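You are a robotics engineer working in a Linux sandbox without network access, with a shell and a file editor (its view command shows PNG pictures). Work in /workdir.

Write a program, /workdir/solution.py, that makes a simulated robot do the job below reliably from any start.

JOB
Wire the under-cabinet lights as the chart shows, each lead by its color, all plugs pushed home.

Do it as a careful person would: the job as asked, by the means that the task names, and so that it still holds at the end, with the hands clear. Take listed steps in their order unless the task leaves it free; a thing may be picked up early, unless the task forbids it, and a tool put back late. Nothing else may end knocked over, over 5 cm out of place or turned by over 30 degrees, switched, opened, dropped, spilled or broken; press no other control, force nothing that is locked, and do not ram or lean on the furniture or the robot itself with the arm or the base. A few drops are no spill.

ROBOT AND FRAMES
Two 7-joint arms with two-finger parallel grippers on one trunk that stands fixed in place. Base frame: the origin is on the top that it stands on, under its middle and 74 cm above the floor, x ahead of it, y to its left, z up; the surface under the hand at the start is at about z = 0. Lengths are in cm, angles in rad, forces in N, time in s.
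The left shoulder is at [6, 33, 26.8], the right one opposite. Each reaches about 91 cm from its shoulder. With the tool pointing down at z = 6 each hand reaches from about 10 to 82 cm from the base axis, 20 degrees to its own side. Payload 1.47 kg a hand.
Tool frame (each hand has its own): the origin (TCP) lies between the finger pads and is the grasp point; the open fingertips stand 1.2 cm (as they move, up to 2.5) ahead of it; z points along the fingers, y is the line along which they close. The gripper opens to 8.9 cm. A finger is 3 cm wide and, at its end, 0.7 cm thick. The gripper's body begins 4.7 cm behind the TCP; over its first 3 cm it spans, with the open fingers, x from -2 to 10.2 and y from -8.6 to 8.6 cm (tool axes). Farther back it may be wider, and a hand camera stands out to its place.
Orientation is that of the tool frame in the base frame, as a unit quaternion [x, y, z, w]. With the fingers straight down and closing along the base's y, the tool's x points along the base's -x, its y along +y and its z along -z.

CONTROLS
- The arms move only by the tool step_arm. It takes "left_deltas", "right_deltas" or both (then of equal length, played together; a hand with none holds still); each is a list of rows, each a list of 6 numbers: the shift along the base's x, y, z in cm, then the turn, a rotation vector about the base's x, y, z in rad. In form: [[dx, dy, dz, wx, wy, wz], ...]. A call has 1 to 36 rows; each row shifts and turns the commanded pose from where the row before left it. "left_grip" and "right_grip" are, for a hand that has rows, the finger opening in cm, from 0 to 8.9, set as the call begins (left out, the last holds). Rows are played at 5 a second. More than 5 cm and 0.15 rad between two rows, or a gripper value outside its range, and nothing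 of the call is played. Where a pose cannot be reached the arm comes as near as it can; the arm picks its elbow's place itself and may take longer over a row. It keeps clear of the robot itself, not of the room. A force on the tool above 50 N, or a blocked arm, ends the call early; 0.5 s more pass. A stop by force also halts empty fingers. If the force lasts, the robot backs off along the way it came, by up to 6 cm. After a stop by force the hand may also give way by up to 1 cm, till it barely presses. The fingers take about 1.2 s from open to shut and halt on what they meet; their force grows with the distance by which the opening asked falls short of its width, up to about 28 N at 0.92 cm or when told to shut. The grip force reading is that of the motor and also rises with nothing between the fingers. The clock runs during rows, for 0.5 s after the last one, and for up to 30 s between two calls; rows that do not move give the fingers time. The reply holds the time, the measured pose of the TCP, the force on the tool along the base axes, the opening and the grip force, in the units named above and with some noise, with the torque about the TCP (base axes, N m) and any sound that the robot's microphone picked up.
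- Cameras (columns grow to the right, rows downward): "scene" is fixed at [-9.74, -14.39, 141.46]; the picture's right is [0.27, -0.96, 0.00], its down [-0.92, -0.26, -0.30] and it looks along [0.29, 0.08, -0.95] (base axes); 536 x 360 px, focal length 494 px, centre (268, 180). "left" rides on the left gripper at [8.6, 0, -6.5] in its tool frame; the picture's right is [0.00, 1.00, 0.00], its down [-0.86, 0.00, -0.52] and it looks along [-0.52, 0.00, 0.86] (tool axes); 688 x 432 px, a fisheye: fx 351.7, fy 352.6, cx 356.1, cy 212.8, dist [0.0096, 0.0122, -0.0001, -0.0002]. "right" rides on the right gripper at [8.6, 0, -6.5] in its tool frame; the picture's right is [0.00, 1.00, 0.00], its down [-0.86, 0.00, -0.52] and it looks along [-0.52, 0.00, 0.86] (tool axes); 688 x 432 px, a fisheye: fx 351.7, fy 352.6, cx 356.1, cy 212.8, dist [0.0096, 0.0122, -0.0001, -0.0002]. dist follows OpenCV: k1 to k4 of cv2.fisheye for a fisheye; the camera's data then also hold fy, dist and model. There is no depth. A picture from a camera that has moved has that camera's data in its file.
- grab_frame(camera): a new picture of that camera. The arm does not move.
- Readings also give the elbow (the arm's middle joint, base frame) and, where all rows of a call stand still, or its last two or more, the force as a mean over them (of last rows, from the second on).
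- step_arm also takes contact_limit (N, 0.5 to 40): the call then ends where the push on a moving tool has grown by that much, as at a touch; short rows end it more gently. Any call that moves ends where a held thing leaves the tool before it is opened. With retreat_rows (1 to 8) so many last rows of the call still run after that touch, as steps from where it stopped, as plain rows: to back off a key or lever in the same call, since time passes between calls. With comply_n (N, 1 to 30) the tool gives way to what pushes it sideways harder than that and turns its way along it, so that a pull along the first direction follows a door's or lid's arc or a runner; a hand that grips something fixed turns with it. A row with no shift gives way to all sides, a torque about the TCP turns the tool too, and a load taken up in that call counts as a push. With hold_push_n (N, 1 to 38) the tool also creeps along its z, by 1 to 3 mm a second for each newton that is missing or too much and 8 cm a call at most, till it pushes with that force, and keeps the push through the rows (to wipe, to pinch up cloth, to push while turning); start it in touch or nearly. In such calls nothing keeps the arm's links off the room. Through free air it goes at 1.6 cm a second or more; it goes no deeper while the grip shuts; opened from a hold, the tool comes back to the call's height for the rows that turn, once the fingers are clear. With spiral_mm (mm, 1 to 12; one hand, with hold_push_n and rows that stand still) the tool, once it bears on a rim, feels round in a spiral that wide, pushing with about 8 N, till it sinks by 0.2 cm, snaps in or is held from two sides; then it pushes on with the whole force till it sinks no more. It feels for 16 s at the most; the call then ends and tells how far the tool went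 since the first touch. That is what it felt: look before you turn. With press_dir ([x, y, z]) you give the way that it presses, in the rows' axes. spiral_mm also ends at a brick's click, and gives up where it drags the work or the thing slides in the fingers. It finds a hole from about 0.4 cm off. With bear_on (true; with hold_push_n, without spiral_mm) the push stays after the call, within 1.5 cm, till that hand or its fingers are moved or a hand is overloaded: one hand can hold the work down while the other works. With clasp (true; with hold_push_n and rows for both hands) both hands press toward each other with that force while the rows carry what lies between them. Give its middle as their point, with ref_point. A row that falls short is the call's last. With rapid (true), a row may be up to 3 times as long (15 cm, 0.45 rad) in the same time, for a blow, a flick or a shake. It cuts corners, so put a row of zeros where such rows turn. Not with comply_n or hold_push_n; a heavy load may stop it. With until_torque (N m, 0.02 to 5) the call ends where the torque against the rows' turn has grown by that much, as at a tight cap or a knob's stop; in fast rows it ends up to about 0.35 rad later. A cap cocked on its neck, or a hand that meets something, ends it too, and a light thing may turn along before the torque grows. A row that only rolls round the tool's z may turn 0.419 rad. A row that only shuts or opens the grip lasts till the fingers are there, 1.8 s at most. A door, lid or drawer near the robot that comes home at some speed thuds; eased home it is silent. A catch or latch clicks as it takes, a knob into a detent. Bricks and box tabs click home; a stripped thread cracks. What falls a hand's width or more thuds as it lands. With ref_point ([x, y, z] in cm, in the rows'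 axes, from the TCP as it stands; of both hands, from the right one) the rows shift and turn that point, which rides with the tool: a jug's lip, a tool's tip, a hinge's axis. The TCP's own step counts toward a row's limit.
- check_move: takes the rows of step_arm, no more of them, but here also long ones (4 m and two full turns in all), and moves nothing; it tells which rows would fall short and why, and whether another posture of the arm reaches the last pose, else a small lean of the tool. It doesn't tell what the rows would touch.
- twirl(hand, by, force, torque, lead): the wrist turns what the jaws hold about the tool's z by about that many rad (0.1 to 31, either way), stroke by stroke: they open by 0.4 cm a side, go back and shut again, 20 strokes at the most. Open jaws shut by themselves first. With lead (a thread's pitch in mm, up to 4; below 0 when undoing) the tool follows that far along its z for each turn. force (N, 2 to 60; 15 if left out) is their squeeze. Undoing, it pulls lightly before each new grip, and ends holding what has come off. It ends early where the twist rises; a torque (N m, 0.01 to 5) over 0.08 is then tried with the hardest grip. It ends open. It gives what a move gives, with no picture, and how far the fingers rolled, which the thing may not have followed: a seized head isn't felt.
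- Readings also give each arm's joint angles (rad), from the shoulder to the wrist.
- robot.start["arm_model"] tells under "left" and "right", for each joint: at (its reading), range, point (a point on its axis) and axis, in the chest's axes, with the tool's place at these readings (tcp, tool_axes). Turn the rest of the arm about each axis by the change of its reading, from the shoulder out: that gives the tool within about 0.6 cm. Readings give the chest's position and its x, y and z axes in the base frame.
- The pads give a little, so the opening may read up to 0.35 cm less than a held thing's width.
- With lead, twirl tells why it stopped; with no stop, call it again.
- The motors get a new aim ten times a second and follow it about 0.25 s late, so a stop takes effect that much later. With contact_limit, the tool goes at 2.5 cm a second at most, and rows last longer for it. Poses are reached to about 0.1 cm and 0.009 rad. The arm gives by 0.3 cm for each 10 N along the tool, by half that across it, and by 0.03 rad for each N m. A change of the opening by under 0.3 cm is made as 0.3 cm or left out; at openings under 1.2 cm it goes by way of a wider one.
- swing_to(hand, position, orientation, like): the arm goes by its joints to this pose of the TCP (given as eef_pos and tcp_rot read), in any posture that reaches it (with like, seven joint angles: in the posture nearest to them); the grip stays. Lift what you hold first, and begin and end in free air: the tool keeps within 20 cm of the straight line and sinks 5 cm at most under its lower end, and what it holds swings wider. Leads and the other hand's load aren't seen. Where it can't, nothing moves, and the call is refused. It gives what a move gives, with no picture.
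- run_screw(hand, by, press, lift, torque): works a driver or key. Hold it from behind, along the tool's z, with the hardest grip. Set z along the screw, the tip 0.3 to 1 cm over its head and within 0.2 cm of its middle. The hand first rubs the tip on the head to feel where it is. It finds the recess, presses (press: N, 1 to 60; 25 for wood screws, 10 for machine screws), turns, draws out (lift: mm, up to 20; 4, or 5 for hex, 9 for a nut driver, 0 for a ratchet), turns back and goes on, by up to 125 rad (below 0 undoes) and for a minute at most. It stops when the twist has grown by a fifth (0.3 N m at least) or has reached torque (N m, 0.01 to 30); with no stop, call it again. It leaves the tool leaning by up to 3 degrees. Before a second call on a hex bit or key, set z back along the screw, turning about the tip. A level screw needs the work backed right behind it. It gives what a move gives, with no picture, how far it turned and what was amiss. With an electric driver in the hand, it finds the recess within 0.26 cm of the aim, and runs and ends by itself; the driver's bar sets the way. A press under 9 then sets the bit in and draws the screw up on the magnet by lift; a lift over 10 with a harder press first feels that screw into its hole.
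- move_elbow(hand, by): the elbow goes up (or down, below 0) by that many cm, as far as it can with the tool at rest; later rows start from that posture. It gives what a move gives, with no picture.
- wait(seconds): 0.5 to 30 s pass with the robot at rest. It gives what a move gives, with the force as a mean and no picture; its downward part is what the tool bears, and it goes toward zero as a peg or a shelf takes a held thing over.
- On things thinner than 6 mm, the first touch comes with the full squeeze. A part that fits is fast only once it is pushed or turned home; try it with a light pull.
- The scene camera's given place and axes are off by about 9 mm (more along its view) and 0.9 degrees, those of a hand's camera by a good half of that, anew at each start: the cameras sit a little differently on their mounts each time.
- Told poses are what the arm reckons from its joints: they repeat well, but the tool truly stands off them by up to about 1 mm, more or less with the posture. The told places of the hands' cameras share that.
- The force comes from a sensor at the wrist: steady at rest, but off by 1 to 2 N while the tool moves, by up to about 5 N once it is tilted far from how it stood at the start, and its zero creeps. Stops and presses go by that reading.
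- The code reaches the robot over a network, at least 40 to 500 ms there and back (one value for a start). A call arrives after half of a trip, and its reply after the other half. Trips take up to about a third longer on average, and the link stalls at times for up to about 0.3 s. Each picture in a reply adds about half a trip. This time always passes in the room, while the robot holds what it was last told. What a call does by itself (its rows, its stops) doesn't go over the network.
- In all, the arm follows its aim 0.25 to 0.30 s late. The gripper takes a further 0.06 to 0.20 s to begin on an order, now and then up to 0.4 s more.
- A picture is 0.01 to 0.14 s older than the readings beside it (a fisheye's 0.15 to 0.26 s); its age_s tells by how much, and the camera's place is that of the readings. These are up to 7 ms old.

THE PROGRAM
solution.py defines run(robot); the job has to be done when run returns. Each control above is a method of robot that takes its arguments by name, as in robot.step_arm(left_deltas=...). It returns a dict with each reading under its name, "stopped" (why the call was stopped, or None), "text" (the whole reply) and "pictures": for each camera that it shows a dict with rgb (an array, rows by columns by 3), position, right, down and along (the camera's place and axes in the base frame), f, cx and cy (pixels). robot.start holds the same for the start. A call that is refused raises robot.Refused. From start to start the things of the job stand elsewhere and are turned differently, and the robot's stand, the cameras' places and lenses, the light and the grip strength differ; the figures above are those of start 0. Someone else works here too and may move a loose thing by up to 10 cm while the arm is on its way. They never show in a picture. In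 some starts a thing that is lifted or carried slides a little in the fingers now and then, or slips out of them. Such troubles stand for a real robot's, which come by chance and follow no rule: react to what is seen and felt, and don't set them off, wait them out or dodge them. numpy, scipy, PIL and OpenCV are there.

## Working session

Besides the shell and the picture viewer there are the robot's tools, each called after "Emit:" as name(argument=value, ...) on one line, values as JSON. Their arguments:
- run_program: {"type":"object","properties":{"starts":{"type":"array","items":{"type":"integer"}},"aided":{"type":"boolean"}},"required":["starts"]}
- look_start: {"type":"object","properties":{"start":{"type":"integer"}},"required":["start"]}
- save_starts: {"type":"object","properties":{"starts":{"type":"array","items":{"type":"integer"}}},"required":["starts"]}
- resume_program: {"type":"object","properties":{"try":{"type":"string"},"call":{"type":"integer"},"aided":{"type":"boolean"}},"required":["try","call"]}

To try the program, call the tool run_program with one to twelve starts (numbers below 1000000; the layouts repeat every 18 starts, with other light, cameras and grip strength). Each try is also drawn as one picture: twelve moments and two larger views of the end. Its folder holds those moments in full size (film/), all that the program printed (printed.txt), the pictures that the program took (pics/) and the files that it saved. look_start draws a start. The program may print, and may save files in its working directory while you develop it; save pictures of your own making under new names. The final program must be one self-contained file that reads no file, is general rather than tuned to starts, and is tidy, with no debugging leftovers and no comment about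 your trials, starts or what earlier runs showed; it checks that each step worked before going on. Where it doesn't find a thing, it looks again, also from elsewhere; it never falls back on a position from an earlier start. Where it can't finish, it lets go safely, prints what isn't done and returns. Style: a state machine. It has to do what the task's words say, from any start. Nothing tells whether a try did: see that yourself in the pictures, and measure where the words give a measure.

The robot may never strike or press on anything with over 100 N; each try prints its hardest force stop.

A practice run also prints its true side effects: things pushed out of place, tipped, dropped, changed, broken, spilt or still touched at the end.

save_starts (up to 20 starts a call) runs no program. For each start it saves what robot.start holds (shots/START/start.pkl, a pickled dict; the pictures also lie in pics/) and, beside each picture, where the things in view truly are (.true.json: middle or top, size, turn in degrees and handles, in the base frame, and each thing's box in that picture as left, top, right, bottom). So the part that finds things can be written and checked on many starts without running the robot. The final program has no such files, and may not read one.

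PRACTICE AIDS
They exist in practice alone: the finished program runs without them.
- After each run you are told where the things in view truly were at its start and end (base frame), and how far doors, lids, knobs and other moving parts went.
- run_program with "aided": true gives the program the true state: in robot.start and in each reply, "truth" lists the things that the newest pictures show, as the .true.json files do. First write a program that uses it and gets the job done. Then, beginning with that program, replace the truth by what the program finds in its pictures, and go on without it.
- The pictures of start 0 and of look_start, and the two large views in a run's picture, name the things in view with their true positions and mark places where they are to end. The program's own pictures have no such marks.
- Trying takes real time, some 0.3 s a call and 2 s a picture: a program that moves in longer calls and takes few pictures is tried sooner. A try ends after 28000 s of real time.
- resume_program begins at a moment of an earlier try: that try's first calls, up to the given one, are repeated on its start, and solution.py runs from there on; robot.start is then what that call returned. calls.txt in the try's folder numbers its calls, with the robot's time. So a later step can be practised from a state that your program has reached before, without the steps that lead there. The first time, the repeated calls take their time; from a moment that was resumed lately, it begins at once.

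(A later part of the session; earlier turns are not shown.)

View /tmp/m.png

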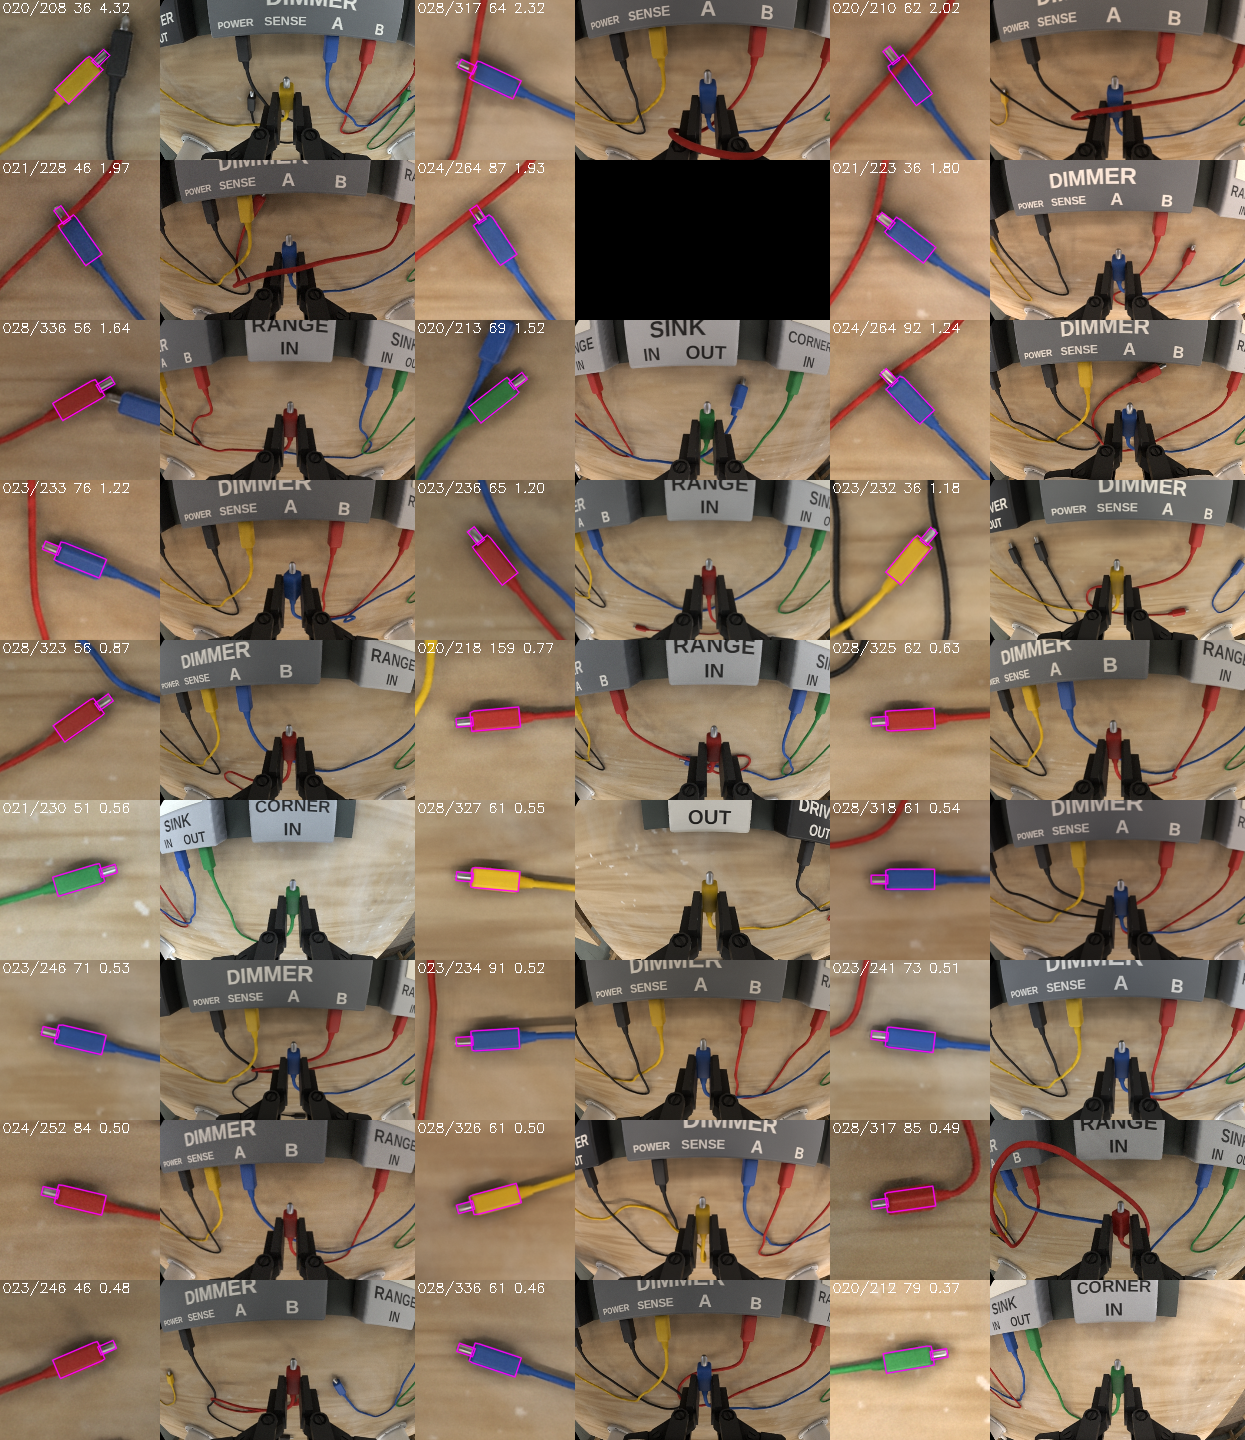

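```bash
cd /workdir && wc -l dev/main.py && sed -n 1,420p dev/main.py
```

```text
1396 dev/main.py
"""Wire the under-cabinet lights as the chart shows.

The hands find the board, calibrate their cameras on it, read the chart and locate the sockets.
Then plug after plug is picked from the bench, checked in the fingers and pushed home. A plug that
cannot be gripped where it lies is first pulled into the open, by its cord if need be. At the end
every socket is inspected, and each plug that a later move may have loosened is pressed again.

Lengths are in cm, angles in rad, all in the base frame. The "heading" of a hand is the direction of
its x axis (the camera's side) seen from above; a plug is held with its pin along the heading.
"""
from collections import Counter
from copy import copy
from dataclasses import dataclass, replace
from itertools import combinations, permutations, product

import cv2
import numpy as np
from scipy.optimize import least_squares
from scipy.sparse.csgraph import dijkstra, minimum_spanning_tree
from scipy.spatial import ConvexHull, KDTree, distance_matrix
from scipy.spatial.transform import Rotation

# The robot.
SIDE = {'left': 1, 'right': -1}
OTHER_HAND = {'left': 'right', 'right': 'left'}
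SHOULDER = {'left': np.array([6.0, 33.0]), 'right': np.array([6.0, -33.0])}
ELBOW_UP = [0.0, -0.5, 0.0, 2.4, 0.0, 1.2, 0.0]
FINGERS_DOWN = Rotation.from_quat([1, 0, 0, 0])
CAMERA_MOUNT = np.array([8.6, 0.0, -6.5])
CAMERA_TILT = 0.542
WRIST_LENGTH = 25.0
WRIST_RANGE = 2.6           # how far the heading may turn from the line shoulder - wrist
SHOULDER_Z = 26.8
REACH = (21.5, 68.0)        # from the shoulder to the wrist
FINGERTIP = 2.5             # ahead of the TCP while the fingers are nearly shut
FINGER_HALF_WIDTH = 1.5
FINGER_THICKNESS = 0.8
KNUCKLE_THICKNESS = 1.7     # of a finger at the height of the sockets, with its tip on the bench
OPEN_TIP_CORNER = (0.75, 1.02)      # of a wide open finger: how far outside its pad, and ahead of the TCP
UP = np.array([0.0, 0.0, 1.0])

# The plugs, measured from the middle of the body.
BODY_HALF = 1.3
PLUG_RADIUS = 0.6
PIN_TIP = 2.3
SLEEVE_END = -2.3
CORD_REACH = 30.0
RIM_RADIUS = 0.39           # of the bright ring round a socket's hole

# Handling.
WIDE_OPEN = 8.9
OPENING = 2.2
GRIP_Z = FINGERTIP + 0.2
HIGH_GRIP_Z = FINGERTIP + 0.55   # passes over cords that lie beside the plug
CARRY_Z = 8.0
TOUCH_FORCE = 5.0
PUSH_FORCE = 25.0
AIM_HIGH = 0.07             # a pin that meets the hole's upper rim slides in, on the lower rim it digs in
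PULL_FORCE = 22.0           # the most with which a plug is drawn out of a socket
MAX_ROUNDS = 60
MAX_MISSES = 15
PLUG_SCORE = 0.55           # the least match of a plug's outline; a perfect one is 1.45
HOLD_SCORE = 0.4            # the least agreement of a held plug's outline with its colour; a perfect one is 0.8
CLUTTER_COST = 6.0          # for each cm2 of other things under the fingers
POOR_GRIP = 3.0             # the cost from which a plug is rather drawn out by its cord
PLUG_GRIPS = (              # kind, place along the plug, opening, height, cost
    ('firm', -0.6, OPENING, GRIP_Z, 0.0), ('firm', -0.6, 1.8, GRIP_Z, 0.1), ('firm', -1.0, 1.8, GRIP_Z, 0.2),
    ('firm', -1.4, 1.8, GRIP_Z, 0.4), ('firm', -0.3, 1.8, GRIP_Z, 0.5), ('firm', -0.7, 1.8, HIGH_GRIP_Z, 0.6),
    ('body', -2.0, 1.8, GRIP_Z, 1.2), ('body', 0.4, 1.8, GRIP_Z, 1.2), ('body', 1.2, 1.8, GRIP_Z, 1.25),
    ('body', 2.0, 1.8, GRIP_Z, 1.3), ('body', -1.8, 1.8, HIGH_GRIP_Z, 1.5), ('body', 1.8, 1.8, HIGH_GRIP_Z, 1.5))
CALIBRATION_VIEWS = (       # distance, turn of the hand, tilt, roll
    (30, 1.2, 0.15, 0.0), (28, 0.0, 0.3, 0.0), (27, 0.4, 0.6, 0.3), (30, 0.8, 0.15, -0.35),
    (26, 1.5, 0.65, 0.0), (30, 2.0, 0.2, 0.35), (28, 2.4, 0.6, -0.2))

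# Colours: a lead's log(r/g), log(b/g) against the bench, and what an ink absorbs of r, g, b.
LEAD_CHROMA = {'yellow': (0.07, -1.2), 'red': (1.0, 0.1), 'blue': (-0.62, 0.81), 'green': (-0.93, -0.38)}
INKS = {'yellow': (0.1, 0.25, 1.0), 'red': (0.15, 1.0, 1.0), 'blue': (1.0, 0.7, 0.2),
        'green': (1.0, 0.35, 0.8), 'black': (1.0, 1.0, 1.0)}


# ---------------------------------------------------------------- geometry

def unit(angle):
    return np.array([np.cos(angle), np.sin(angle)])


def angle_of(vector):
    return float(np.arctan2(vector[1], vector[0]))


def wrap(angle):
    return (angle + np.pi) % (2 * np.pi) - np.pi


def distance(a, b):
    return float(np.linalg.norm(np.subtract(a, b)))


def distance_to_segment(point, a, b):
    share = np.clip((point - a) @ (b - a) / max((b - a) @ (b - a), 1e-9), 0, 1)
    return distance(point, a + share * (b - a))


def rectangle(centre, heading, back, front, half_width):
    """The corners of a rectangle that lies along heading."""
    local = np.array([[back, -half_width], [front, -half_width], [front, half_width], [back, half_width]])
    return centre + local @ np.array([unit(heading), unit(heading + np.pi / 2)])


def prism(outline, low, high):
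    return np.array([[*corner, z] for corner in outline for z in (low, high)])


def disc(radius):
    size = 2 * int(round(radius)) + 1
    return cv2.getStructuringElement(cv2.MORPH_ELLIPSE, (size, size))


def fill_hull(image, pixels):
    hull = cv2.convexHull(np.round(np.clip(pixels, -9000, 9000) * 16).astype(np.int32))
    return cv2.fillConvexPoly(image, hull, 1, shift=4)


@dataclass
class Pose:
    """A pose of the TCP; without pitch and roll the fingers point straight down."""
    pos: np.ndarray
    heading: float
    pitch: float = 0.0
    roll: float = 0.0

    @property
    def rot(self):
        return Rotation.from_euler('ZYX', [self.heading, self.pitch, self.roll]) * FINGERS_DOWN

    def at_height(self, z):
        return replace(self, pos=np.r_[self.pos[:2], z])

    def advanced(self, by):
        return replace(self, pos=self.pos + by * np.r_[unit(self.heading), 0.0])

    def azimuth(self, hand):
        wrist = self.pos - self.rot.apply([0, 0, WRIST_LENGTH])
        return angle_of(wrist[:2] - SHOULDER[hand])

    def twist(self, hand):
        return wrap(self.heading - self.azimuth(hand))


def camera_on(target, away, heading, tilt, roll=0.0):
    """The pose from which a hand's camera looks at target, leaning by tilt from straight down."""
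    pose = Pose(target, heading, tilt - CAMERA_TILT, roll)
    axis = np.array([-np.sin(CAMERA_TILT), 0.0, np.cos(CAMERA_TILT)])
    return replace(pose, pos=target - pose.rot.apply(CAMERA_MOUNT + away * axis))


def can_reach(hand, point, heading):
    arm = point - SHOULDER[hand]
    return REACH[0] < np.linalg.norm(arm) < REACH[1] and abs(wrap(heading - angle_of(arm))) < WRIST_RANGE


@dataclass
class Board:
    """The board's front: its middle, the direction into the sockets, and its length."""
    middle: np.ndarray
    heading: float
    length: float

    def point(self, depth, left, z):
        """Base coordinates of points so far behind the front and to the left of its middle."""
        depth, left, z = (a[..., None] for a in np.broadcast_arrays(depth, left, z))
        flat = self.middle + depth * unit(self.heading) + left * unit(self.heading + np.pi / 2)
        return np.concatenate([flat, z], -1)

    def depth(self, point):
        return (point[..., :2] - self.middle) @ unit(self.heading)

    def left(self, point):
        return (point[..., :2] - self.middle) @ unit(self.heading + np.pi / 2)

    def outline(self):
        return rectangle(self.middle, self.heading, -0.3, 25.0, self.length / 2 + 2)


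@dataclass(eq=False)
class Socket:
    pos: np.ndarray
    heading: float
    colour: str
    filled: bool = False
    snapped: bool = False   # its plug was heard going home
    jolts: int = 0          # the count of jolts when its plug was last pushed
    presses: int = 0        # how often its plug was pressed again

    def plug_centre(self):
        return self.pos[:2] - BODY_HALF * unit(self.heading)

    def plug_outline(self, cord=0.0):
        return rectangle(self.plug_centre(), self.heading, SLEEVE_END - cord, BODY_HALF, PLUG_RADIUS + 0.2)


@dataclass(eq=False)
class Plug:
    colour: str
    centre: np.ndarray
    heading: float
    score: float            # how clearly it shows; 0 for the place where its cord goes out of sight
    map: object             # the BenchMap or CordMap that shows it


@dataclass
class Grip:
    """Where to take a lead: 'firm' on the plug and fit for pushing, 'body' on the plug, or 'cord'."""
    kind: str
    point: np.ndarray
    heading: float
    along: float            # from the plug's middle towards its pin
    opening: float
    z: float
    cost: float             # how poor a choice it is
    slack: float = CORD_REACH   # how far it may be taken from the lead's other end
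    flip: float = 0.0       # pi where the hand faces against the plug

    def pose(self):
        return Pose(np.r_[self.point, self.z], self.heading + self.flip)

    def hold(self):
        return Hold(np.array([-self.along, 0.0, self.z - PLUG_RADIUS]))


@dataclass
class Hold:
    """How a plug sits in the fingers: its middle in the tool frame, and how far its nose dips."""
    centre: np.ndarray
    dip: float = 0.0

    def pose(self, tip, heading):
        """The hand's pose that holds the plug level with the tip of its pin at this point."""
        pose = Pose(tip, heading, -self.dip)
        return replace(pose, pos=tip - pose.rot.apply(self.centre + PIN_TIP * np.insert(unit(self.dip), 1, 0.0)))

    def fit_for_pushing(self):
        """Whether the fingers hold enough of the plug, and stay off the board when it is home."""
        edge = np.array([[FINGER_HALF_WIDTH, FINGERTIP], [FINGER_HALF_WIDTH, self.centre[2] - 1.5]])
        ahead = (edge - self.centre[[0, 2]]) @ unit(self.dip)
        return -0.4 < ahead.max() < BODY_HALF - 0.05 and 0.8 < self.centre[2] < FINGERTIP + 0.15 and self.dip < 0.55


# ---------------------------------------------------------------- camera and arms

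class View:
    """A fisheye picture with its camera. A mount is a shift and a turn in the camera's own axes."""

    def __init__(self, picture, tool, gap, mount):
        self.rgb = np.ascontiguousarray(picture['rgb'])
        u, _, v = np.linalg.svd(np.array([picture['right'], picture['down'], picture['along']], float).T)
        self.told_axes, self.told_eye = u @ v, np.array(picture['position'], float)
        self.focal = np.array([picture['f'], picture['fy']])
        self.middle = np.array([picture['cx'], picture['cy']])
        self.lens = np.r_[np.array(picture['dist'])[::-1], 1.0]
        self.set_mount(np.zeros(6) if mount is None else mount)
        self.tool, self.gap = tool, gap
        self.clear = self.unobstructed(40 if mount is None else 3)

    def set_mount(self, mount):
        self.eye = self.told_eye + self.told_axes @ mount[:3]
        self.axes = self.told_axes @ Rotation.from_rotvec(mount[3:]).as_matrix()

    def project(self, points):
        local = (points - self.eye) @ self.axes
        radius = np.hypot(local[..., 0], local[..., 1]) + 1e-12
        angle = np.arctan2(radius, local[..., 2])
        scale = angle * np.polyval(self.lens, angle ** 2) / radius
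        return local[..., :2] * scale[..., None] * self.focal + self.middle

    def rays(self, pixels):
        """The directions of pixels in the camera's own axes."""
        flat = (pixels - self.middle) / self.focal
        angle = radius = np.linalg.norm(flat, axis=-1) + 1e-12
        for _ in range(6):
            angle = radius / np.polyval(self.lens, angle ** 2)
        return np.concatenate([flat * (np.sin(angle) / radius)[..., None], np.cos(angle)[..., None]], -1)

    def unobstructed(self, margin):
        """The pixels that lie inside the lens's circle and are not hidden by the fingers."""
        hidden = np.zeros(self.rgb.shape[:2], np.uint8)
        parts = ((FINGERTIP, 0.8, FINGER_THICKNESS), (0.9, -1.6, 1.45), (-1.6, -4.0, 4.0))
        for side, (front, back, thickness) in product((1, -1), parts):
            corners = product((-FINGER_HALF_WIDTH, FINGER_HALF_WIDTH),
                              (side * self.gap / 2, side * (self.gap / 2 + thickness)), (front, back))
            fill_hull(hidden, self.project(self.tool.pos + self.tool.rot.apply(list(corners))))
        rows, columns = np.indices(hidden.shape)
        inside = np.hypot(columns - self.middle[0], rows - self.middle[1]) < 1.03 * self.focal[0]
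        return (inside & (cv2.dilate(hidden, disc(margin)) == 0)).astype(np.uint8)

    def sample(self, points):
        """The colours at a grid of points, and which of the points are in plain view."""
        pixels = self.project(points).astype(np.float32)
        colours = cv2.remap(self.rgb, pixels, None, cv2.INTER_CUBIC, borderMode=cv2.BORDER_REPLICATE)
        return colours, cv2.remap(self.clear, pixels, None, cv2.INTER_NEAREST) > 0


class Rig:
    """The robot with its latest readings."""

    def __init__(self, robot):
        self.robot = robot
        self.reply = robot.start
        self.mounts = {}
        self.popped = False         # a plug was heard leaving its socket
        self.jolts = 0              # touches, tugs and leads moved so far; any of them may have loosened a plug

    def call(self, control, **arguments):
        self.reply = control(**arguments)
        self.popped |= self.heard('pop')
        self.jolts += self.heard('pop')

    def pose(self, hand):
        angles = (Rotation.from_quat(self.reply[f'{hand}_tcp_rot']) * FINGERS_DOWN.inv()).as_euler('ZYX')
        return Pose(np.array(self.reply[f'{hand}_eef_pos'], float), *angles)

    def gap(self, hand):
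        return self.reply[f'{hand}_finger_gap']

    def force(self, hand):
        return np.array(self.reply[f'{hand}_contact_force'], float)

    def heard(self, sound):
        return sound in str(self.reply.get('heard'))

    def is_at(self, hand, goal, tolerance):
        pose = self.pose(hand)
        return distance(pose.pos, goal.pos) < tolerance and (pose.rot * goal.rot.inv()).magnitude() < tolerance / 8

    def move(self, goals, limit=None, stride=3.0, tolerance=0.3):
        """Move hands in straight lines, turning each wrist the way that stays within its range."""
        def coordinates(hand, pose):
            return np.r_[pose.pos, pose.azimuth(hand) + pose.twist(hand), pose.pitch, pose.roll]

        ends = {hand: (coordinates(hand, self.pose(hand)), coordinates(hand, goal)) for hand, goal in goals.items()}
        count = 1 + int(max(max(distance(a[:3], b[:3]) / stride, np.abs(b - a)[3:].sum() / 0.13)
                            for a, b in ends.values()))
        rows = {}
        for hand, (a, b) in ends.items():
            poses = [Pose(c[:3], *c[3:]) for c in np.linspace(a, b, count + 1)]
            rows[hand] = [np.r_[q.pos - p.pos, (q.rot * p.rot.inv()).as_rotvec()].tolist()
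                          for p, q in zip(poses, poses[1:])] + [[0.0] * 6] * 2
        options = {} if limit is None else {'contact_limit': limit}
        for first in range(0, count + 2, 36):
            self.call(self.robot.step_arm, **{f'{hand}_deltas': rows[hand][first:first + 36] for hand in rows},
                      **options)
            if self.reply['stopped'] or any(np.linalg.norm(self.force(hand)) > 1.5 * TOUCH_FORCE for hand in goals):
                self.jolts += 1
            if self.reply['stopped']:
                return False
        return all(self.is_at(hand, goal, tolerance) for hand, goal in goals.items())

    def feel(self, hand, goal, stride=1.0):
        """Move one hand, stopping at a touch."""
        return self.move({hand: goal}, TOUCH_FORCE, stride)

    def haul(self, hand, goal):
        """Move a held lead; where it catches, go back a little so that it is slack again."""
        start = self.pose(hand)
        self.jolts += 1
        if self.feel(hand, goal):
            return True
        pose = self.pose(hand)
        share = 2.5 / max(distance(start.pos, pose.pos), 2.5)
        self.feel(hand, replace(pose, pos=pose.pos + share * (start.pos - pose.pos)))
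        return False

    def settle(self, hand, goal):
        """Move one hand and take out the error that is left."""
        if self.feel(hand, goal) and not self.is_at(hand, goal, 0.08):
            self.feel(hand, goal)
        return self.is_at(hand, goal, 0.3)

    def swing(self, hand, goal):
        """Go to a pose in free air by the joints, ending with the elbow up."""
        like = np.array(ELBOW_UP)
        like[0], like[6] = -SIDE[hand] * goal.azimuth(hand), SIDE[hand] * goal.twist(hand)
        try:
            self.call(self.robot.swing_to, hand=hand, position=goal.pos.tolist(),
                      orientation=goal.rot.as_quat().tolist(), like=like.tolist())
        except self.robot.Refused:
            return self.move({hand: goal}, tolerance=1.0)
        return self.is_at(hand, goal, 1.0)

    def set_grip(self, hand, opening):
        self.call(self.robot.step_arm, **{f'{hand}_deltas': [[0.0] * 6] * 5, f'{hand}_grip': opening})

    def push(self, hand, heading):
        """Push level along heading till the tool bears hard, giving way to the sides."""
        self.call(self.robot.step_arm, **{f'{hand}_deltas': [[*(0.12 * unit(heading)).tolist(), 0, 0, 0, 0]] * 36},
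                  contact_limit=PUSH_FORCE, comply_n=3)

    def feel_for_hole(self, hand, heading):
        """Push level along heading, feeling round in a spiral."""
        self.call(self.robot.step_arm, **{f'{hand}_deltas': [[0.0] * 6] * 4}, hold_push_n=PUSH_FORCE,
                  spiral_mm=5, press_dir=[*unit(heading).tolist(), 0.0])

    def look(self, hand):
        picture = self.robot.grab_frame(camera=hand)['pictures'][hand]
        return View(picture, self.pose(hand), self.gap(hand), self.mounts.get(hand))


# ---------------------------------------------------------------- finding the board, the sockets and the chart

def log_colours(rgb):
    return np.log(rgb.astype(np.float32) + 4)


def level_grid(centre, half, step, z):
    """Points on a level plane; rows run along x, columns along y."""
    x, y = np.meshgrid(*(c + np.arange(-h, h, step) for c, h in zip(centre, half)), indexing='ij')
    return np.dstack([x, y, np.full_like(x, z)])


def find_board(views):
```

```bash
cd /workdir && sed -n 420,900p dev/main.py
```

```text
def find_board(views):
    """The long grey and green plate that lies across the wooden bench, or None."""
    grid = level_grid((45, 0), (25, 75), 0.25, 2.0)
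    plate, nearest = np.zeros(grid.shape[:2], bool), np.full(grid.shape[:2], np.inf)
    for view in views:
        rgb, seen = view.sample(grid)
        colours = cv2.GaussianBlur(log_colours(rgb), (0, 0), 1.0)
        warmth = colours[..., 0] - colours[..., 2]
        away = np.where(seen, np.linalg.norm(grid - view.eye, axis=-1), np.inf)
        plate = np.where(away < nearest, warmth < np.percentile(warmth[seen], 70) - 0.18, plate)
        nearest = np.minimum(away, nearest)
    plate = cv2.morphologyEx(plate.astype(np.uint8), cv2.MORPH_CLOSE, disc(2))
    count, labels = cv2.connectedComponents(cv2.morphologyEx(plate, cv2.MORPH_OPEN, disc(10)))
    for label in np.argsort(-np.bincount(labels.ravel(), minlength=count)[1:])[:3] + 1:
        centre, size, degrees = cv2.minAreaRect(grid[labels == label][:, :2].astype(np.float32))
        heading = wrap(2 * np.radians(degrees + (90 if size[0] > size[1] else 0))) / 2
        if 50 < max(size) < 110 and 8 < min(size) < 36 and abs(heading) < 0.7:
            return Board(centre - min(size) / 2 * unit(heading), heading, max(size))
    return None


def peak_offset(patch):
    """Where a sharp peak lies in the 3 x 3 patch round it (row, column), or None."""
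    slope = np.array([patch[2, 1] - patch[0, 1], patch[1, 2] - patch[1, 0]]) / 2
    mixed = (patch[2, 2] + patch[0, 0] - patch[0, 2] - patch[2, 0]) / 4
    curve = np.array([[patch[2, 1] + patch[0, 1] - 2 * patch[1, 1], mixed],
                      [mixed, patch[1, 2] + patch[1, 0] - 2 * patch[1, 1]]])
    return -np.linalg.solve(curve, slope) if np.linalg.eigvalsh(curve)[1] < -0.004 else None


def track_corners(views, anchor):
    """The pixels of corners of the first view in all views (corner, view, 2), NaN where not found."""
    step, half, search = 0.07, 11, 34
    grid = level_grid(anchor[:2], (16, 24), step, anchor[2])
    greys, usable = [], []
    for view in views:
        rgb, seen = view.sample(grid)
        greys.append(cv2.GaussianBlur(rgb.mean(-1).astype(np.float32), (0, 0), 1.0))
        usable.append(cv2.erode(seen.astype(np.uint8), np.ones((2 * half + 3,) * 2, np.uint8)))
    edge = half + search
    inner = np.pad(usable[0][edge:-edge, edge:-edge], edge)
    corners = cv2.goodFeaturesToTrack(greys[0], 250, 0.002, 14, mask=inner, blockSize=13)
    corners = [] if corners is None else corners[:, 0].astype(int)
    tracks = np.full((len(corners), len(views), 2), np.nan)
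    for track, (column, row) in zip(tracks, corners):
        template = greys[0][row - half:row + half + 1, column - half:column + half + 1]
        for index, view in enumerate(views):
            window = greys[index][row - edge:row + edge + 1, column - edge:column + edge + 1]
            match = cv2.matchTemplate(window, template, cv2.TM_CCOEFF_NORMED)
            a, b = np.unravel_index(match.argmax(), match.shape)
            found = (row + a - search, column + b - search)
            if match[a, b] > 0.88 and 0 < min(a, b) and max(a, b) < 2 * search and usable[index][found]:
                offset = peak_offset(match[a - 1:a + 2, b - 1:b + 2].astype(float))
                if offset is not None and np.abs(offset).max() < 1:
                    track[index] = view.project(grid[found] + step * np.r_[offset, 0.0])
    return tracks[np.isfinite(tracks[..., 0]).sum(1) >= 4]


def intersect(eyes, directions, weights):
    """The points nearest to bundles of rays, and the vector by which each ray misses its point."""
    across = np.eye(3) - directions[..., :, None] * directions[..., None, :]
    weighted = across * weights[..., None, None]
    points = np.linalg.solve(weighted.sum(-3) + 1e-9 * np.eye(3), (weighted @ eyes[..., None]).sum(-3))[..., 0]
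    return points, (across @ (points[..., None, :] - eyes)[..., None])[..., 0]


def fingertip_corners(views):
    """The outer front corners of the fingertips: where they are in the first view's scene, and their pixels."""
    view = copy(views[0])
    view.rgb = np.minimum(np.sort([other.rgb for other in views], axis=0)[-2], 110)    # only the fingers stay dark
    span = np.arange(-0.45, 0.45, 0.01)

    def on_front(y, z):
        local = np.stack(np.broadcast_arrays(FINGER_HALF_WIDTH, y, z), -1)
        return view.tool.pos + local @ view.tool.rot.as_matrix().T

    def edge(y, z):
        slope = np.gradient(cv2.GaussianBlur(view.sample(on_front(y, z))[0].mean(-1), (0, 0), 2).mean(0))
        return np.average(span, weights=np.clip(slope - slope.max() / 2, 1e-9, None))

    corners, pixels = [], []
    for side in (1, -1):
        y, z = side * (view.gap / 2 + OPEN_TIP_CORNER[0]), OPEN_TIP_CORNER[1]
        found_y = y + side * edge(y + side * span, z - np.linspace(0.5, 1.2, 20)[:, None])
        found_z = z + edge(found_y - side * np.linspace(0.12, 0.42, 12)[:, None], z + span)
        corners.append(on_front(y, z))
        pixels.append(view.project(on_front(found_y, found_z)))
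    return np.array(corners), np.array(pixels)


def calibrate(views, anchor):
    """The camera's true mount, or None.

    With the true mount the rays to each corner in the scene meet, and the wide open fingertips show where they are.
    """
    tracks = track_corners(views, anchor)
    if len(tracks) < 20:
        return None
    seen = np.isfinite(tracks[..., 0])
    rays = [view.rays(np.nan_to_num(tracks[:, index])) for index, view in enumerate(views)]
    weights, tips = seen.astype(float), None

    def pixel_errors(mount):
        for view in views:
            view.set_mount(mount)
        eyes = np.array([view.eye for view in views])
        points, misses = intersect(eyes, np.stack([r @ view.axes.T for r, view in zip(rays, views)], 1), weights)
        return misses / np.linalg.norm(points[:, None] - eyes, axis=-1, keepdims=True) * views[0].focal[0]

    def residuals(mount):
        scene = pixel_errors(mount) * np.sqrt(weights)[..., None]
        fingers = [] if tips is None else 4 * (views[0].project(tips[0]) - tips[1]).ravel()
        return np.r_[scene.ravel(), fingers, mount[:3], mount[3:] / 0.02]

    mount = np.zeros(6)
    for scale in (8, 4, 2, 1, 0.8, 0.7, 0.6, 0.6):
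        mount = least_squares(residuals, mount, x_scale=[1, 1, 1, 0.03, 0.03, 0.03], max_nfev=6).x
        errors = np.linalg.norm(pixel_errors(mount), axis=-1)
        weights = seen * (1e-6 + 1 / (1 + (errors / scale) ** 2) ** 2)
        if scale <= 1:
            tips = fingertip_corners(views)
    return mount if np.median(errors[seen]) < 0.9 and np.linalg.norm(mount[:3]) < 2.5 else None


def hole_likeness(view, grid):
    """How clearly a view shows a dark disc in a lighter rim at each point of an upright grid, and where it sees."""
    step = distance(grid[0, 0], grid[0, 1])
    rgb, seen = view.sample(grid)
    light = cv2.GaussianBlur(np.log(rgb.mean(-1).astype(np.float32) + 12), (0, 0), 0.045 / step)

    def shifted(radius, angle):
        matrix = np.c_[np.eye(2), -radius / step * unit(angle)]
        return cv2.warpAffine(light, matrix, light.shape[::-1], borderMode=cv2.BORDER_REPLICATE)

    rims = [shifted(RIM_RADIUS, angle) - shifted(RIM_RADIUS / 2, angle) for angle in np.arange(16) * np.pi / 8]
    return np.sort(rims, 0)[:6].mean(0), cv2.erode(seen.astype(np.uint8), disc(0.45 / step))


def peaks_of(score, size, least):
    return (score == cv2.dilate(score, np.ones((size, size), np.uint8))) & (score > least)


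def find_front(views, board):
    """The board as its clearest holes show it, and their height. None where too few of them lie on a line."""
    eyes, sightings = [], []
    for view in views:
        grid = board.point(0.0, *np.meshgrid(board.left(view.eye) + np.arange(-20, 20, 0.03), np.arange(1, 5.6, 0.03)))
        directions = grid[peaks_of(np.multiply(*hole_likeness(view, grid)), 31, 0.2)] - view.eye
        if len(directions):
            eyes.append(view.eye)
            sightings.append(directions / np.linalg.norm(directions, axis=1, keepdims=True))
    candidates = []
    for a, b in combinations(range(len(eyes)), 2):
        pairs = np.array(list(product(sightings[a], sightings[b])))
        points, misses = intersect(np.array([eyes[a], eyes[b]]), pairs, np.ones(pairs.shape[:2]))
        for point in points[(np.linalg.norm(misses[:, 0], axis=1) < 0.1) & (np.abs(board.depth(points)) < 4)]:
            offsets = [np.linalg.norm(np.cross(rays, point - eye), axis=1) for eye, rays in zip(eyes, sightings)]
            nearest = np.array([rays[offset.argmin()] for rays, offset in zip(sightings, offsets)])
            agree = np.array([offset.min() < 0.2 for offset in offsets], float)
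            candidates.append((agree.sum(), intersect(np.array(eyes), nearest, agree)[0]))
    holes = []
    for _, point in sorted(candidates, key=lambda candidate: -candidate[0]):
        if len(holes) < 14 and all(distance(point, hole) > 1.0 for hole in holes):
            holes.append(point)
    holes = np.array(holes)
    lines = [holes[np.linalg.norm(np.cross(holes - a, b - a), axis=1) / distance(a, b) < 0.25]
             for a, b in combinations(holes, 2)]
    line = max(lines, key=len, default=[])
    if len(line) < 6:
        return None
    middle = line.mean(0)
    axis = np.linalg.svd((line - middle)[:, :2])[2][0]
    front = middle[:2] + ((board.middle - middle[:2]) @ axis) * axis
    return Board(front, wrap(2 * angle_of(axis) + np.pi) / 2, board.length), middle[2]


def find_holes(views, board, height, wanted):
    """The holes on which the views agree, from left to right. None unless just the wanted number stands out."""
    half = board.length / 2 + 2
    grid = board.point(0.0, *np.meshgrid(np.arange(half, -half, -0.03), height + np.arange(-0.75, 0.75, 0.03)))
    total, weights = 0.0, 1e-3
    for view in views:
        likeness, seen = hole_likeness(view, grid)
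        likeness = cv2.GaussianBlur(cv2.dilate(likeness, disc(6)), (0, 0), 3)    # the views differ by a millimetre
        weight = seen * (20 / np.linalg.norm(grid - view.eye, axis=-1)) ** 6
        total, weights = total + weight * likeness, weights + weight
    score = (total / weights)[18:-18]
    rows, columns = np.nonzero(peaks_of(score, 61, 0.0))
    clarity = np.r_[score[rows, columns], np.zeros(wanted + 1)]
    order = np.argsort(-clarity)
    if clarity[order[wanted - 1]] < max(2.0 * clarity[order[wanted]], 0.08):
        return None
    return [board.point(0.0, board.left(grid[0, column]), height) for column in np.sort(columns[order[:wanted]])]


def read_chart(view, board):
    """The colours of the lead ends that the chart draws into its row of devices, from left to right, or None.

    Just under the devices, which it draws in the board's order, a level line cuts every lead twice.
    """
    step = 0.07
    left, z = np.meshgrid(np.arange(32, -32, -step), np.arange(0, 28, 2 * step))
    rgb, seen = view.sample(board.point(25.0, left, z))
    colours = cv2.GaussianBlur(log_colours(rgb), (0, 0), 1.0)
    ground = cv2.morphologyEx(colours, cv2.MORPH_CLOSE, np.ones((1, int(2.2 / step) | 1), np.uint8))
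    off_paper = ground - np.median(ground[seen & (np.abs(left) < 12)], axis=0)
    on_paper = (np.ptp(off_paper, axis=-1) < 0.25) & (np.abs(off_paper.mean(-1)) < 0.6)
    absorbed = ground - colours
    inked = seen & on_paper & (absorbed.max(-1) > 0.5)
    names, inks = list(INKS), np.array([np.array(ink) / np.linalg.norm(ink) for ink in INKS.values()])
    votes = Counter()
    for row, strokes in zip(absorbed, inked):
        runs = np.flatnonzero(np.diff(np.r_[0, strokes, 0])).reshape(-1, 2)
        ends = tuple(names[(inks @ row[a:b].mean(0)).argmax()] for a, b in runs if (b - a) * step > 0.2)
        if set(Counter(ends).values()) == {2}:
            votes[ends] += 1
    complete = [ends for ends in votes if len(ends) == 2 * len(INKS) and votes[ends] >= 8]
    return max(complete, key=votes.get, default=None)


# ---------------------------------------------------------------- finding and gripping plugs

class BenchMap:
    """A view laid out on a level plane, sorted into bench, metal and the colours of the leads.

    Solids are convex things, given by their corners, that hide the bench and are in the fingers' way.
    """

    def __init__(self, view, centre, half, step, z, solids):
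        self.eye, self.step, self.z, self.solids = view.eye, step, z, solids
        grid = level_grid(centre, half, step, z)
        self.origin, self.shape = grid[0, 0, :2], grid.shape[:2]
        rgb, seen = view.sample(grid)
        self.seen = np.pad((seen & ~self.draw(self.on_plane(solid) for solid in solids))[1:-1, 1:-1], 1)
        contrast = self.against_bench(log_colours(rgb))
        chroma, light = contrast[..., [0, 2]] - contrast[..., [1]], contrast.mean(-1)
        leads = np.array(list(LEAD_CHROMA.values()), np.float32)
        lengths = np.linalg.norm(leads, axis=1)
        likeness = chroma @ (leads / lengths[:, None]).T
        self.masks = {}
        for index, colour in enumerate(LEAD_CHROMA):
            least = (0.48 if colour == 'blue' else 0.35) * lengths[index]    # grey looks bluish on wood
            self.masks[colour] = self.seen & (likeness.argmax(-1) == index) & (likeness[..., index] > least)
        coloured = np.any(list(self.masks.values()), axis=0)
        grey = self.seen & ~coloured & (chroma[..., 1] - chroma[..., 0] > 0.2)
        dark = self.seen & ~coloured & (light < -0.62)
        sheen = grey & (light < -0.2) & self.thick(grey | dark, 0.4)     # a black plug's top is as light as a pin
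        self.masks['black'] = dark | sheen
        self.leads = coloured | self.masks['black']
        self.metal = grey & ~self.leads
        self.bench = self.seen & ~self.leads & ~self.metal
        self.sharp = np.linalg.norm(grid - view.eye, axis=-1) < 53.0     # near enough for every cord to show

    def against_bench(self, colours):
        """Log colours less that of the bare bench around them."""
        contrast = colours - (np.median(colours[self.seen], axis=0) if self.seen.any() else 0)
        bare = self.seen & (np.ptp(contrast, axis=-1) < 0.22) & (np.abs(contrast.mean(-1)) < 0.6)
        layers = np.dstack([contrast * bare[..., None], bare]).astype(np.float32)
        coarse = cv2.resize(layers, None, fx=self.step / 0.5, fy=self.step / 0.5, interpolation=cv2.INTER_AREA)
        smooth = cv2.resize(cv2.GaussianBlur(coarse, (0, 0), 3.0), bare.shape[::-1])
        return contrast - smooth[..., :3] / (smooth[..., 3:] + 1e-3)

    def pixel(self, points):
        return ((points[..., :2] - self.origin) / self.step)[..., ::-1]

    def on_plane(self, points):
        """Where points above or below the plane appear on it."""
        return self.eye[:2] + (points - self.eye)[:, :2] * (self.eye[2] - self.z) / (self.eye[2] - points[:, 2:])

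    def raised(self, image, z):
        """An image of this plane as it would lie on the plane at height z."""
        scale = (self.eye[2] - self.z) / (self.eye[2] - z)
        matrix = np.c_[scale * np.eye(2), (1 - scale) * self.pixel(self.eye)]
        return cv2.warpAffine(image, matrix, self.shape[::-1], flags=cv2.INTER_LINEAR | cv2.WARP_INVERSE_MAP)

    def draw(self, shapes):
        image = np.zeros(self.shape, np.uint8)
        for shape in shapes:
            fill_hull(image, self.pixel(shape))
        return image > 0

    def lookup(self, image, points):
        pixels = self.pixel(points).reshape(1, -1, 2).astype(np.float32)
        return cv2.remap(image, pixels, None, cv2.INTER_LINEAR).reshape(points.shape[:-1])

    def grown(self, mask, by):
        return cv2.dilate(mask.astype(np.uint8), disc(by / self.step)) > 0

    def thick(self, mask, radius):
        """The parts of a mask that a disc of this radius fits into."""
        return self.grown(~self.grown(~mask, radius), radius)

    def silhouette(self, centre, heading, back, front, half_width, half_height=0.0):
        box = prism(rectangle(centre, heading, back, front, half_width), self.z - half_height, self.z + half_height)
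        return self.on_plane(box)

    def template(self, centre, heading, reach):
        """The weights with which own colour, bench and metal speak for a plug that lies so."""
        span = np.arange(-reach, reach + 1) * self.step
        points = centre + np.dstack(np.meshgrid(span, span, indexing='ij'))

        def outside(*box):
            sides = ConvexHull(self.silhouette(centre, heading, *box)).equations
            return np.max([points @ side[:2] + side[2] for side in sides], axis=0)

        def within(beyond, margin=0.0):
            return np.clip(0.5 + (margin - beyond) / self.step, 0, 1)

        to_body = outside(-BODY_HALF, BODY_HALF, PLUG_RADIUS - 0.02, PLUG_RADIUS - 0.1)
        to_tail = outside(SLEEVE_END - 1.0, 0.0, 0.24)
        body = within(to_body)
        tail = within(to_tail) * (1 - body)
        pin = within(outside(0.0, PIN_TIP, 0.26)) * (1 - body)
        rim = within(to_body, 0.5) * (1 - body) * (1 - within(to_tail, 0.2)) * (1 - pin)
        body, tail, pin, rim = (part / part.sum() for part in (body, tail, pin, rim))
        return np.dstack([body + 0.25 * tail - 0.2 * pin - 0.8 * rim, -body - 0.25 * tail - 0.1 * pin,
                          0.2 * pin]).astype(np.float32)

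    def fit(self, colour, near, radius, headings):
        """The plug of this colour that best explains the map round near."""
        reach, play = int(3.4 / self.step), int(radius / self.step)
        layers = np.dstack([self.masks[colour], self.bench, self.metal]).astype(np.float32)
        patch = cv2.getRectSubPix(layers, (2 * (reach + play) + 1,) * 2, tuple(self.pixel(near)))
        fits = []
        for heading in headings:
            match = cv2.matchTemplate(patch, self.template(near, heading, reach), cv2.TM_CCORR)
            shift = (np.array(np.unravel_index(match.argmax(), match.shape)) - play) * self.step
            fits.append(Plug(colour, near + shift, heading, float(match.max()), self))
        return max(fits, key=lambda plug: plug.score)

    def find_plugs(self, colour):
        """The plugs of this colour, the clearest first."""
        fill = cv2.GaussianBlur(self.masks[colour].astype(np.float32), (0, 0), 0.45 / self.step)
        peaks = np.argwhere((fill > 0.5) & (fill == cv2.dilate(fill, np.ones((int(1.5 / self.step),) * 2))))
        spots = []
        for spot in self.origin + self.step * peaks[np.argsort(-fill[tuple(peaks.T)])]:
            if len(spots) < 6 and all(distance(spot, other) > 1.0 for other in spots):
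                spots.append(spot)
        rough = [self.fit(colour, spot, 1.3, np.arange(24) * np.pi / 12) for spot in spots]
        plugs = [self.fit(colour, plug.centre, 0.4, plug.heading + np.linspace(-0.18, 0.18, 13)) for plug in rough]
        return distinct(plug for plug in plugs if plug.score > PLUG_SCORE)

    def trace_cord(self, plug):
        """Points along the cord behind a plug, each with its heading towards the plug."""
        own = self.masks[plug.colour]
        evidence = cv2.GaussianBlur((own + 0.4 * (self.leads & ~own)).astype(np.float32), (0, 0), 0.12 / self.step)
        point, heading, cord = plug.centre + SLEEVE_END * unit(plug.heading), plug.heading, []
        turns = np.linspace(-0.4, 0.4, 17)
        for _ in range(19):
            ahead = point - unit(heading + turns).T[:, None] * np.linspace(0.3, 1.4, 6)[:, None]
            support = self.lookup(evidence, ahead).mean(1) - 0.3 * turns ** 2
            if support.max() < 0.25:
                break
            heading += turns[support.argmax()]
            point = point - 0.5 * unit(heading)
            cord.append((point, heading))
        return cord

    def obstacles(self, plug):
        """What is in the fingers' way, apart from this plug and its cord: all of it, and the tall part of it."""
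        own = self.draw([self.silhouette(plug.centre, plug.heading, -BODY_HALF - 0.25, BODY_HALF + 0.25, 0.82, 0.6),
                         rectangle(plug.centre, plug.heading, SLEEVE_END - 0.3, PIN_TIP + 0.4, 0.6),
                         *(rectangle(point, heading, -0.6, 0.6, 0.5) for point, heading in self.trace_cord(plug))])
        thick = self.thick(self.leads & ~own, 0.4)
        top = self.draw([rectangle(plug.centre, plug.heading, -BODY_HALF, BODY_HALF, 0.3)])
        foreign = self.leads & ~self.masks[plug.colour]
        other_cords = self.thick(foreign, 0.12)
        across = foreign & self.grown(other_cords & top, 1.7)
        tall = thick | across | (self.metal & self.grown(thick, 1.1) & ~own) | self.draw(self.solids)
        return tall | (self.leads & ~own) | other_cords, tall

    def grips(self, plug):
        """All ways to take a plug, with the area of other things under the fingers in their cost."""
        everything, tall = self.obstacles(plug)
        clutter = {GRIP_Z: everything + 0.1 * ~self.seen, HIGH_GRIP_Z: tall + 0.1 * ~self.seen + 0.02 * everything}
        for kind, along, opening, z, cost in PLUG_GRIPS:
            point, reach = plug.centre + along * unit(plug.heading), FINGER_HALF_WIDTH + 0.1
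            under = self.draw([rectangle(point, plug.heading, -reach, reach, opening / 2 + FINGER_THICKNESS)])
            cost += CLUTTER_COST * clutter[z][under].sum() * self.step ** 2
            yield Grip(kind, point, plug.heading, along, opening, z, cost)

    def room(self, plug):
        """A function that tells how far points are from the nearest other thing."""
        everything, _ = self.obstacles(plug)
        room = self.step * cv2.distanceTransform((self.seen & ~everything).astype(np.uint8), cv2.DIST_L2, 5)
        return lambda points: self.lookup(room, points)


class CordMap:
    """The leads in space: the points of each colour on which several bench maps of the same ground agree.

    The two cameras differ by some millimetres, so votes are widened, and a cord may seem to lie just under the bench.
    """

    def __init__(self, maps):
        heights = np.arange(-0.6, 11, 0.2)
        self.step, self.points = maps[0].step, {}
        vetoes = [bench.bench * np.where(bench.sharp, 2.0, 0.5) for bench in maps]
        for colour in maps[0].masks:
            votes = [bench.masks[colour] - veto * ~bench.grown(bench.masks[colour], 0.1)
                     for bench, veto in zip(maps, vetoes)]
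            votes = [cv2.GaussianBlur(cv2.dilate(np.float32(vote), np.ones((3, 1))), (0, 0), 1.0) for vote in votes]
            volume = np.array([sum(bench.raised(vote, z) for bench, vote in zip(maps, votes)) for z in heights])
            found = volume.max(0) > 1.7
            self.points[colour] = np.c_[maps[0].origin + self.step * np.argwhere(found),
                                        np.maximum(heights[volume[:, found].argmax(0)], 0.2)]

    def course(self, colour, start):
        """Points on the lead that passes nearest to start, and how far along the lead each lies from there."""
        points = self.points[colour][::3]
        if len(points) == 0:
            return np.array([[*start, 0.0]]), np.zeros(1)
        gaps = distance_matrix(points, points)
        bridges = minimum_spanning_tree(gaps).toarray() > 0     # over the places where the cord is hidden
        links = gaps * ((gaps < 1.5) | (bridges & (gaps < 3.0)))
        lengths = dijkstra(links, directed=False, indices=np.linalg.norm(points[:, :2] - start, axis=1).argmin())
        return points[np.isfinite(lengths)], lengths[np.isfinite(lengths)]

    def far_end(self, colour, start):
        points, lengths = self.course(colour, start)
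        return points[lengths.argmax(), :2]

    def others(self, colour):
        return np.concatenate([points for other, points in self.points.items() if other != colour])

    def grips(self, plug):
        """All ways to take the cord of a plug, with the area of other things under the fingers in their cost."""
        points, lengths = self.course(plug.colour, plug.centre)
        own, others, opening = self.points[plug.colour], self.others(plug.colour), 1.8
        whole = max(lengths.max(), CORD_REACH if plug.score > 0 else 0.0)
        for spot, length in zip(points[::3], lengths[::3]):
            slack = whole - length
            if length > 5.5 and slack > 10.0:
                near = np.linalg.norm(points - spot, axis=1) < FINGER_HALF_WIDTH
                middle = points[near].mean(0)
                way = (lengths[near].mean() - lengths[near]) @ points[near]
                heading, z = angle_of(way), max(middle[2] - 1.2 + FINGERTIP, GRIP_Z)
                ahead, aside = np.abs(np.array([unit(heading), unit(heading + np.pi / 2)])
                                      @ (np.r_[own, others] - middle)[:, :2].T)
                under = (ahead < FINGER_HALF_WIDTH + 0.2) & (aside < opening / 2 + FINGER_THICKNESS + 0.2)
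                under &= np.r_[own, others][:, 2] > z - FINGERTIP - 1.0
                under[:len(own)] &= aside[:len(own)] > opening / 2 - 0.2
                cost = (2.0 + 0.05 * length + abs(way[2]) / (np.linalg.norm(way) + 1e-9)
                        + CLUTTER_COST * under.sum() * self.step ** 2)
                yield Grip('cord', middle[:2], heading, -length, opening, z, cost, slack)

    def room(self, plug):
        """A function that tells how far points are from the nearest other lead."""
        tree = KDTree(self.others(plug.colour)[:, :2])
        return lambda points: tree.query(points)[0]


def distinct(plugs):
    """The clearest of the sightings of each plug, the clearest plug first."""
    kept = []
    for plug in sorted(plugs, key=lambda sighting: -sighting.score):
        if all(distance(plug.centre, other.centre) > 1.1 for other in kept):
            kept.append(plug)
    return kept


def held_outline(on_edge):
    """The outline that a held plug shows its camera: points (along, aside, up), normals, weights and sides.

    The side is 1 where the plug's colour lies inside the outline, -1 where it lies outside, and 0 at the bare pin.
    """
    def top(aside):
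        return 0.8 - aside if on_edge else 0.52

    ahead, behind, outward = (1, 0, 0), (-1, 0, 0), (0, 1, 0)
    half = [((1.26, aside, -top(aside)), ahead, 1, 1) for aside in (0.34, 0.42)]
    half += [((-1.43, aside, top(aside)), behind, 1, 1) for aside in (0.40, 0.46)]
    half += [((1.05, PLUG_RADIUS, up), outward, 1, 1) for up in (-0.2, 0.1)]
    half += [((along, 0.24, 0), outward, 0.5, 0) for along in (1.6, 1.85)]
    half += [((BODY_HALF, 0.06, 0.24), behind, 2, -1), ((2.26, 0.05, -0.13), ahead, 1, 0)]
    points, normals, weights, sides = (np.array(column * 2, float) for column in zip(*half))
    points[len(half):, 1] *= -1
    normals[len(half):, 1] *= -1
    return points, normals, weights / weights.sum(), sides
```

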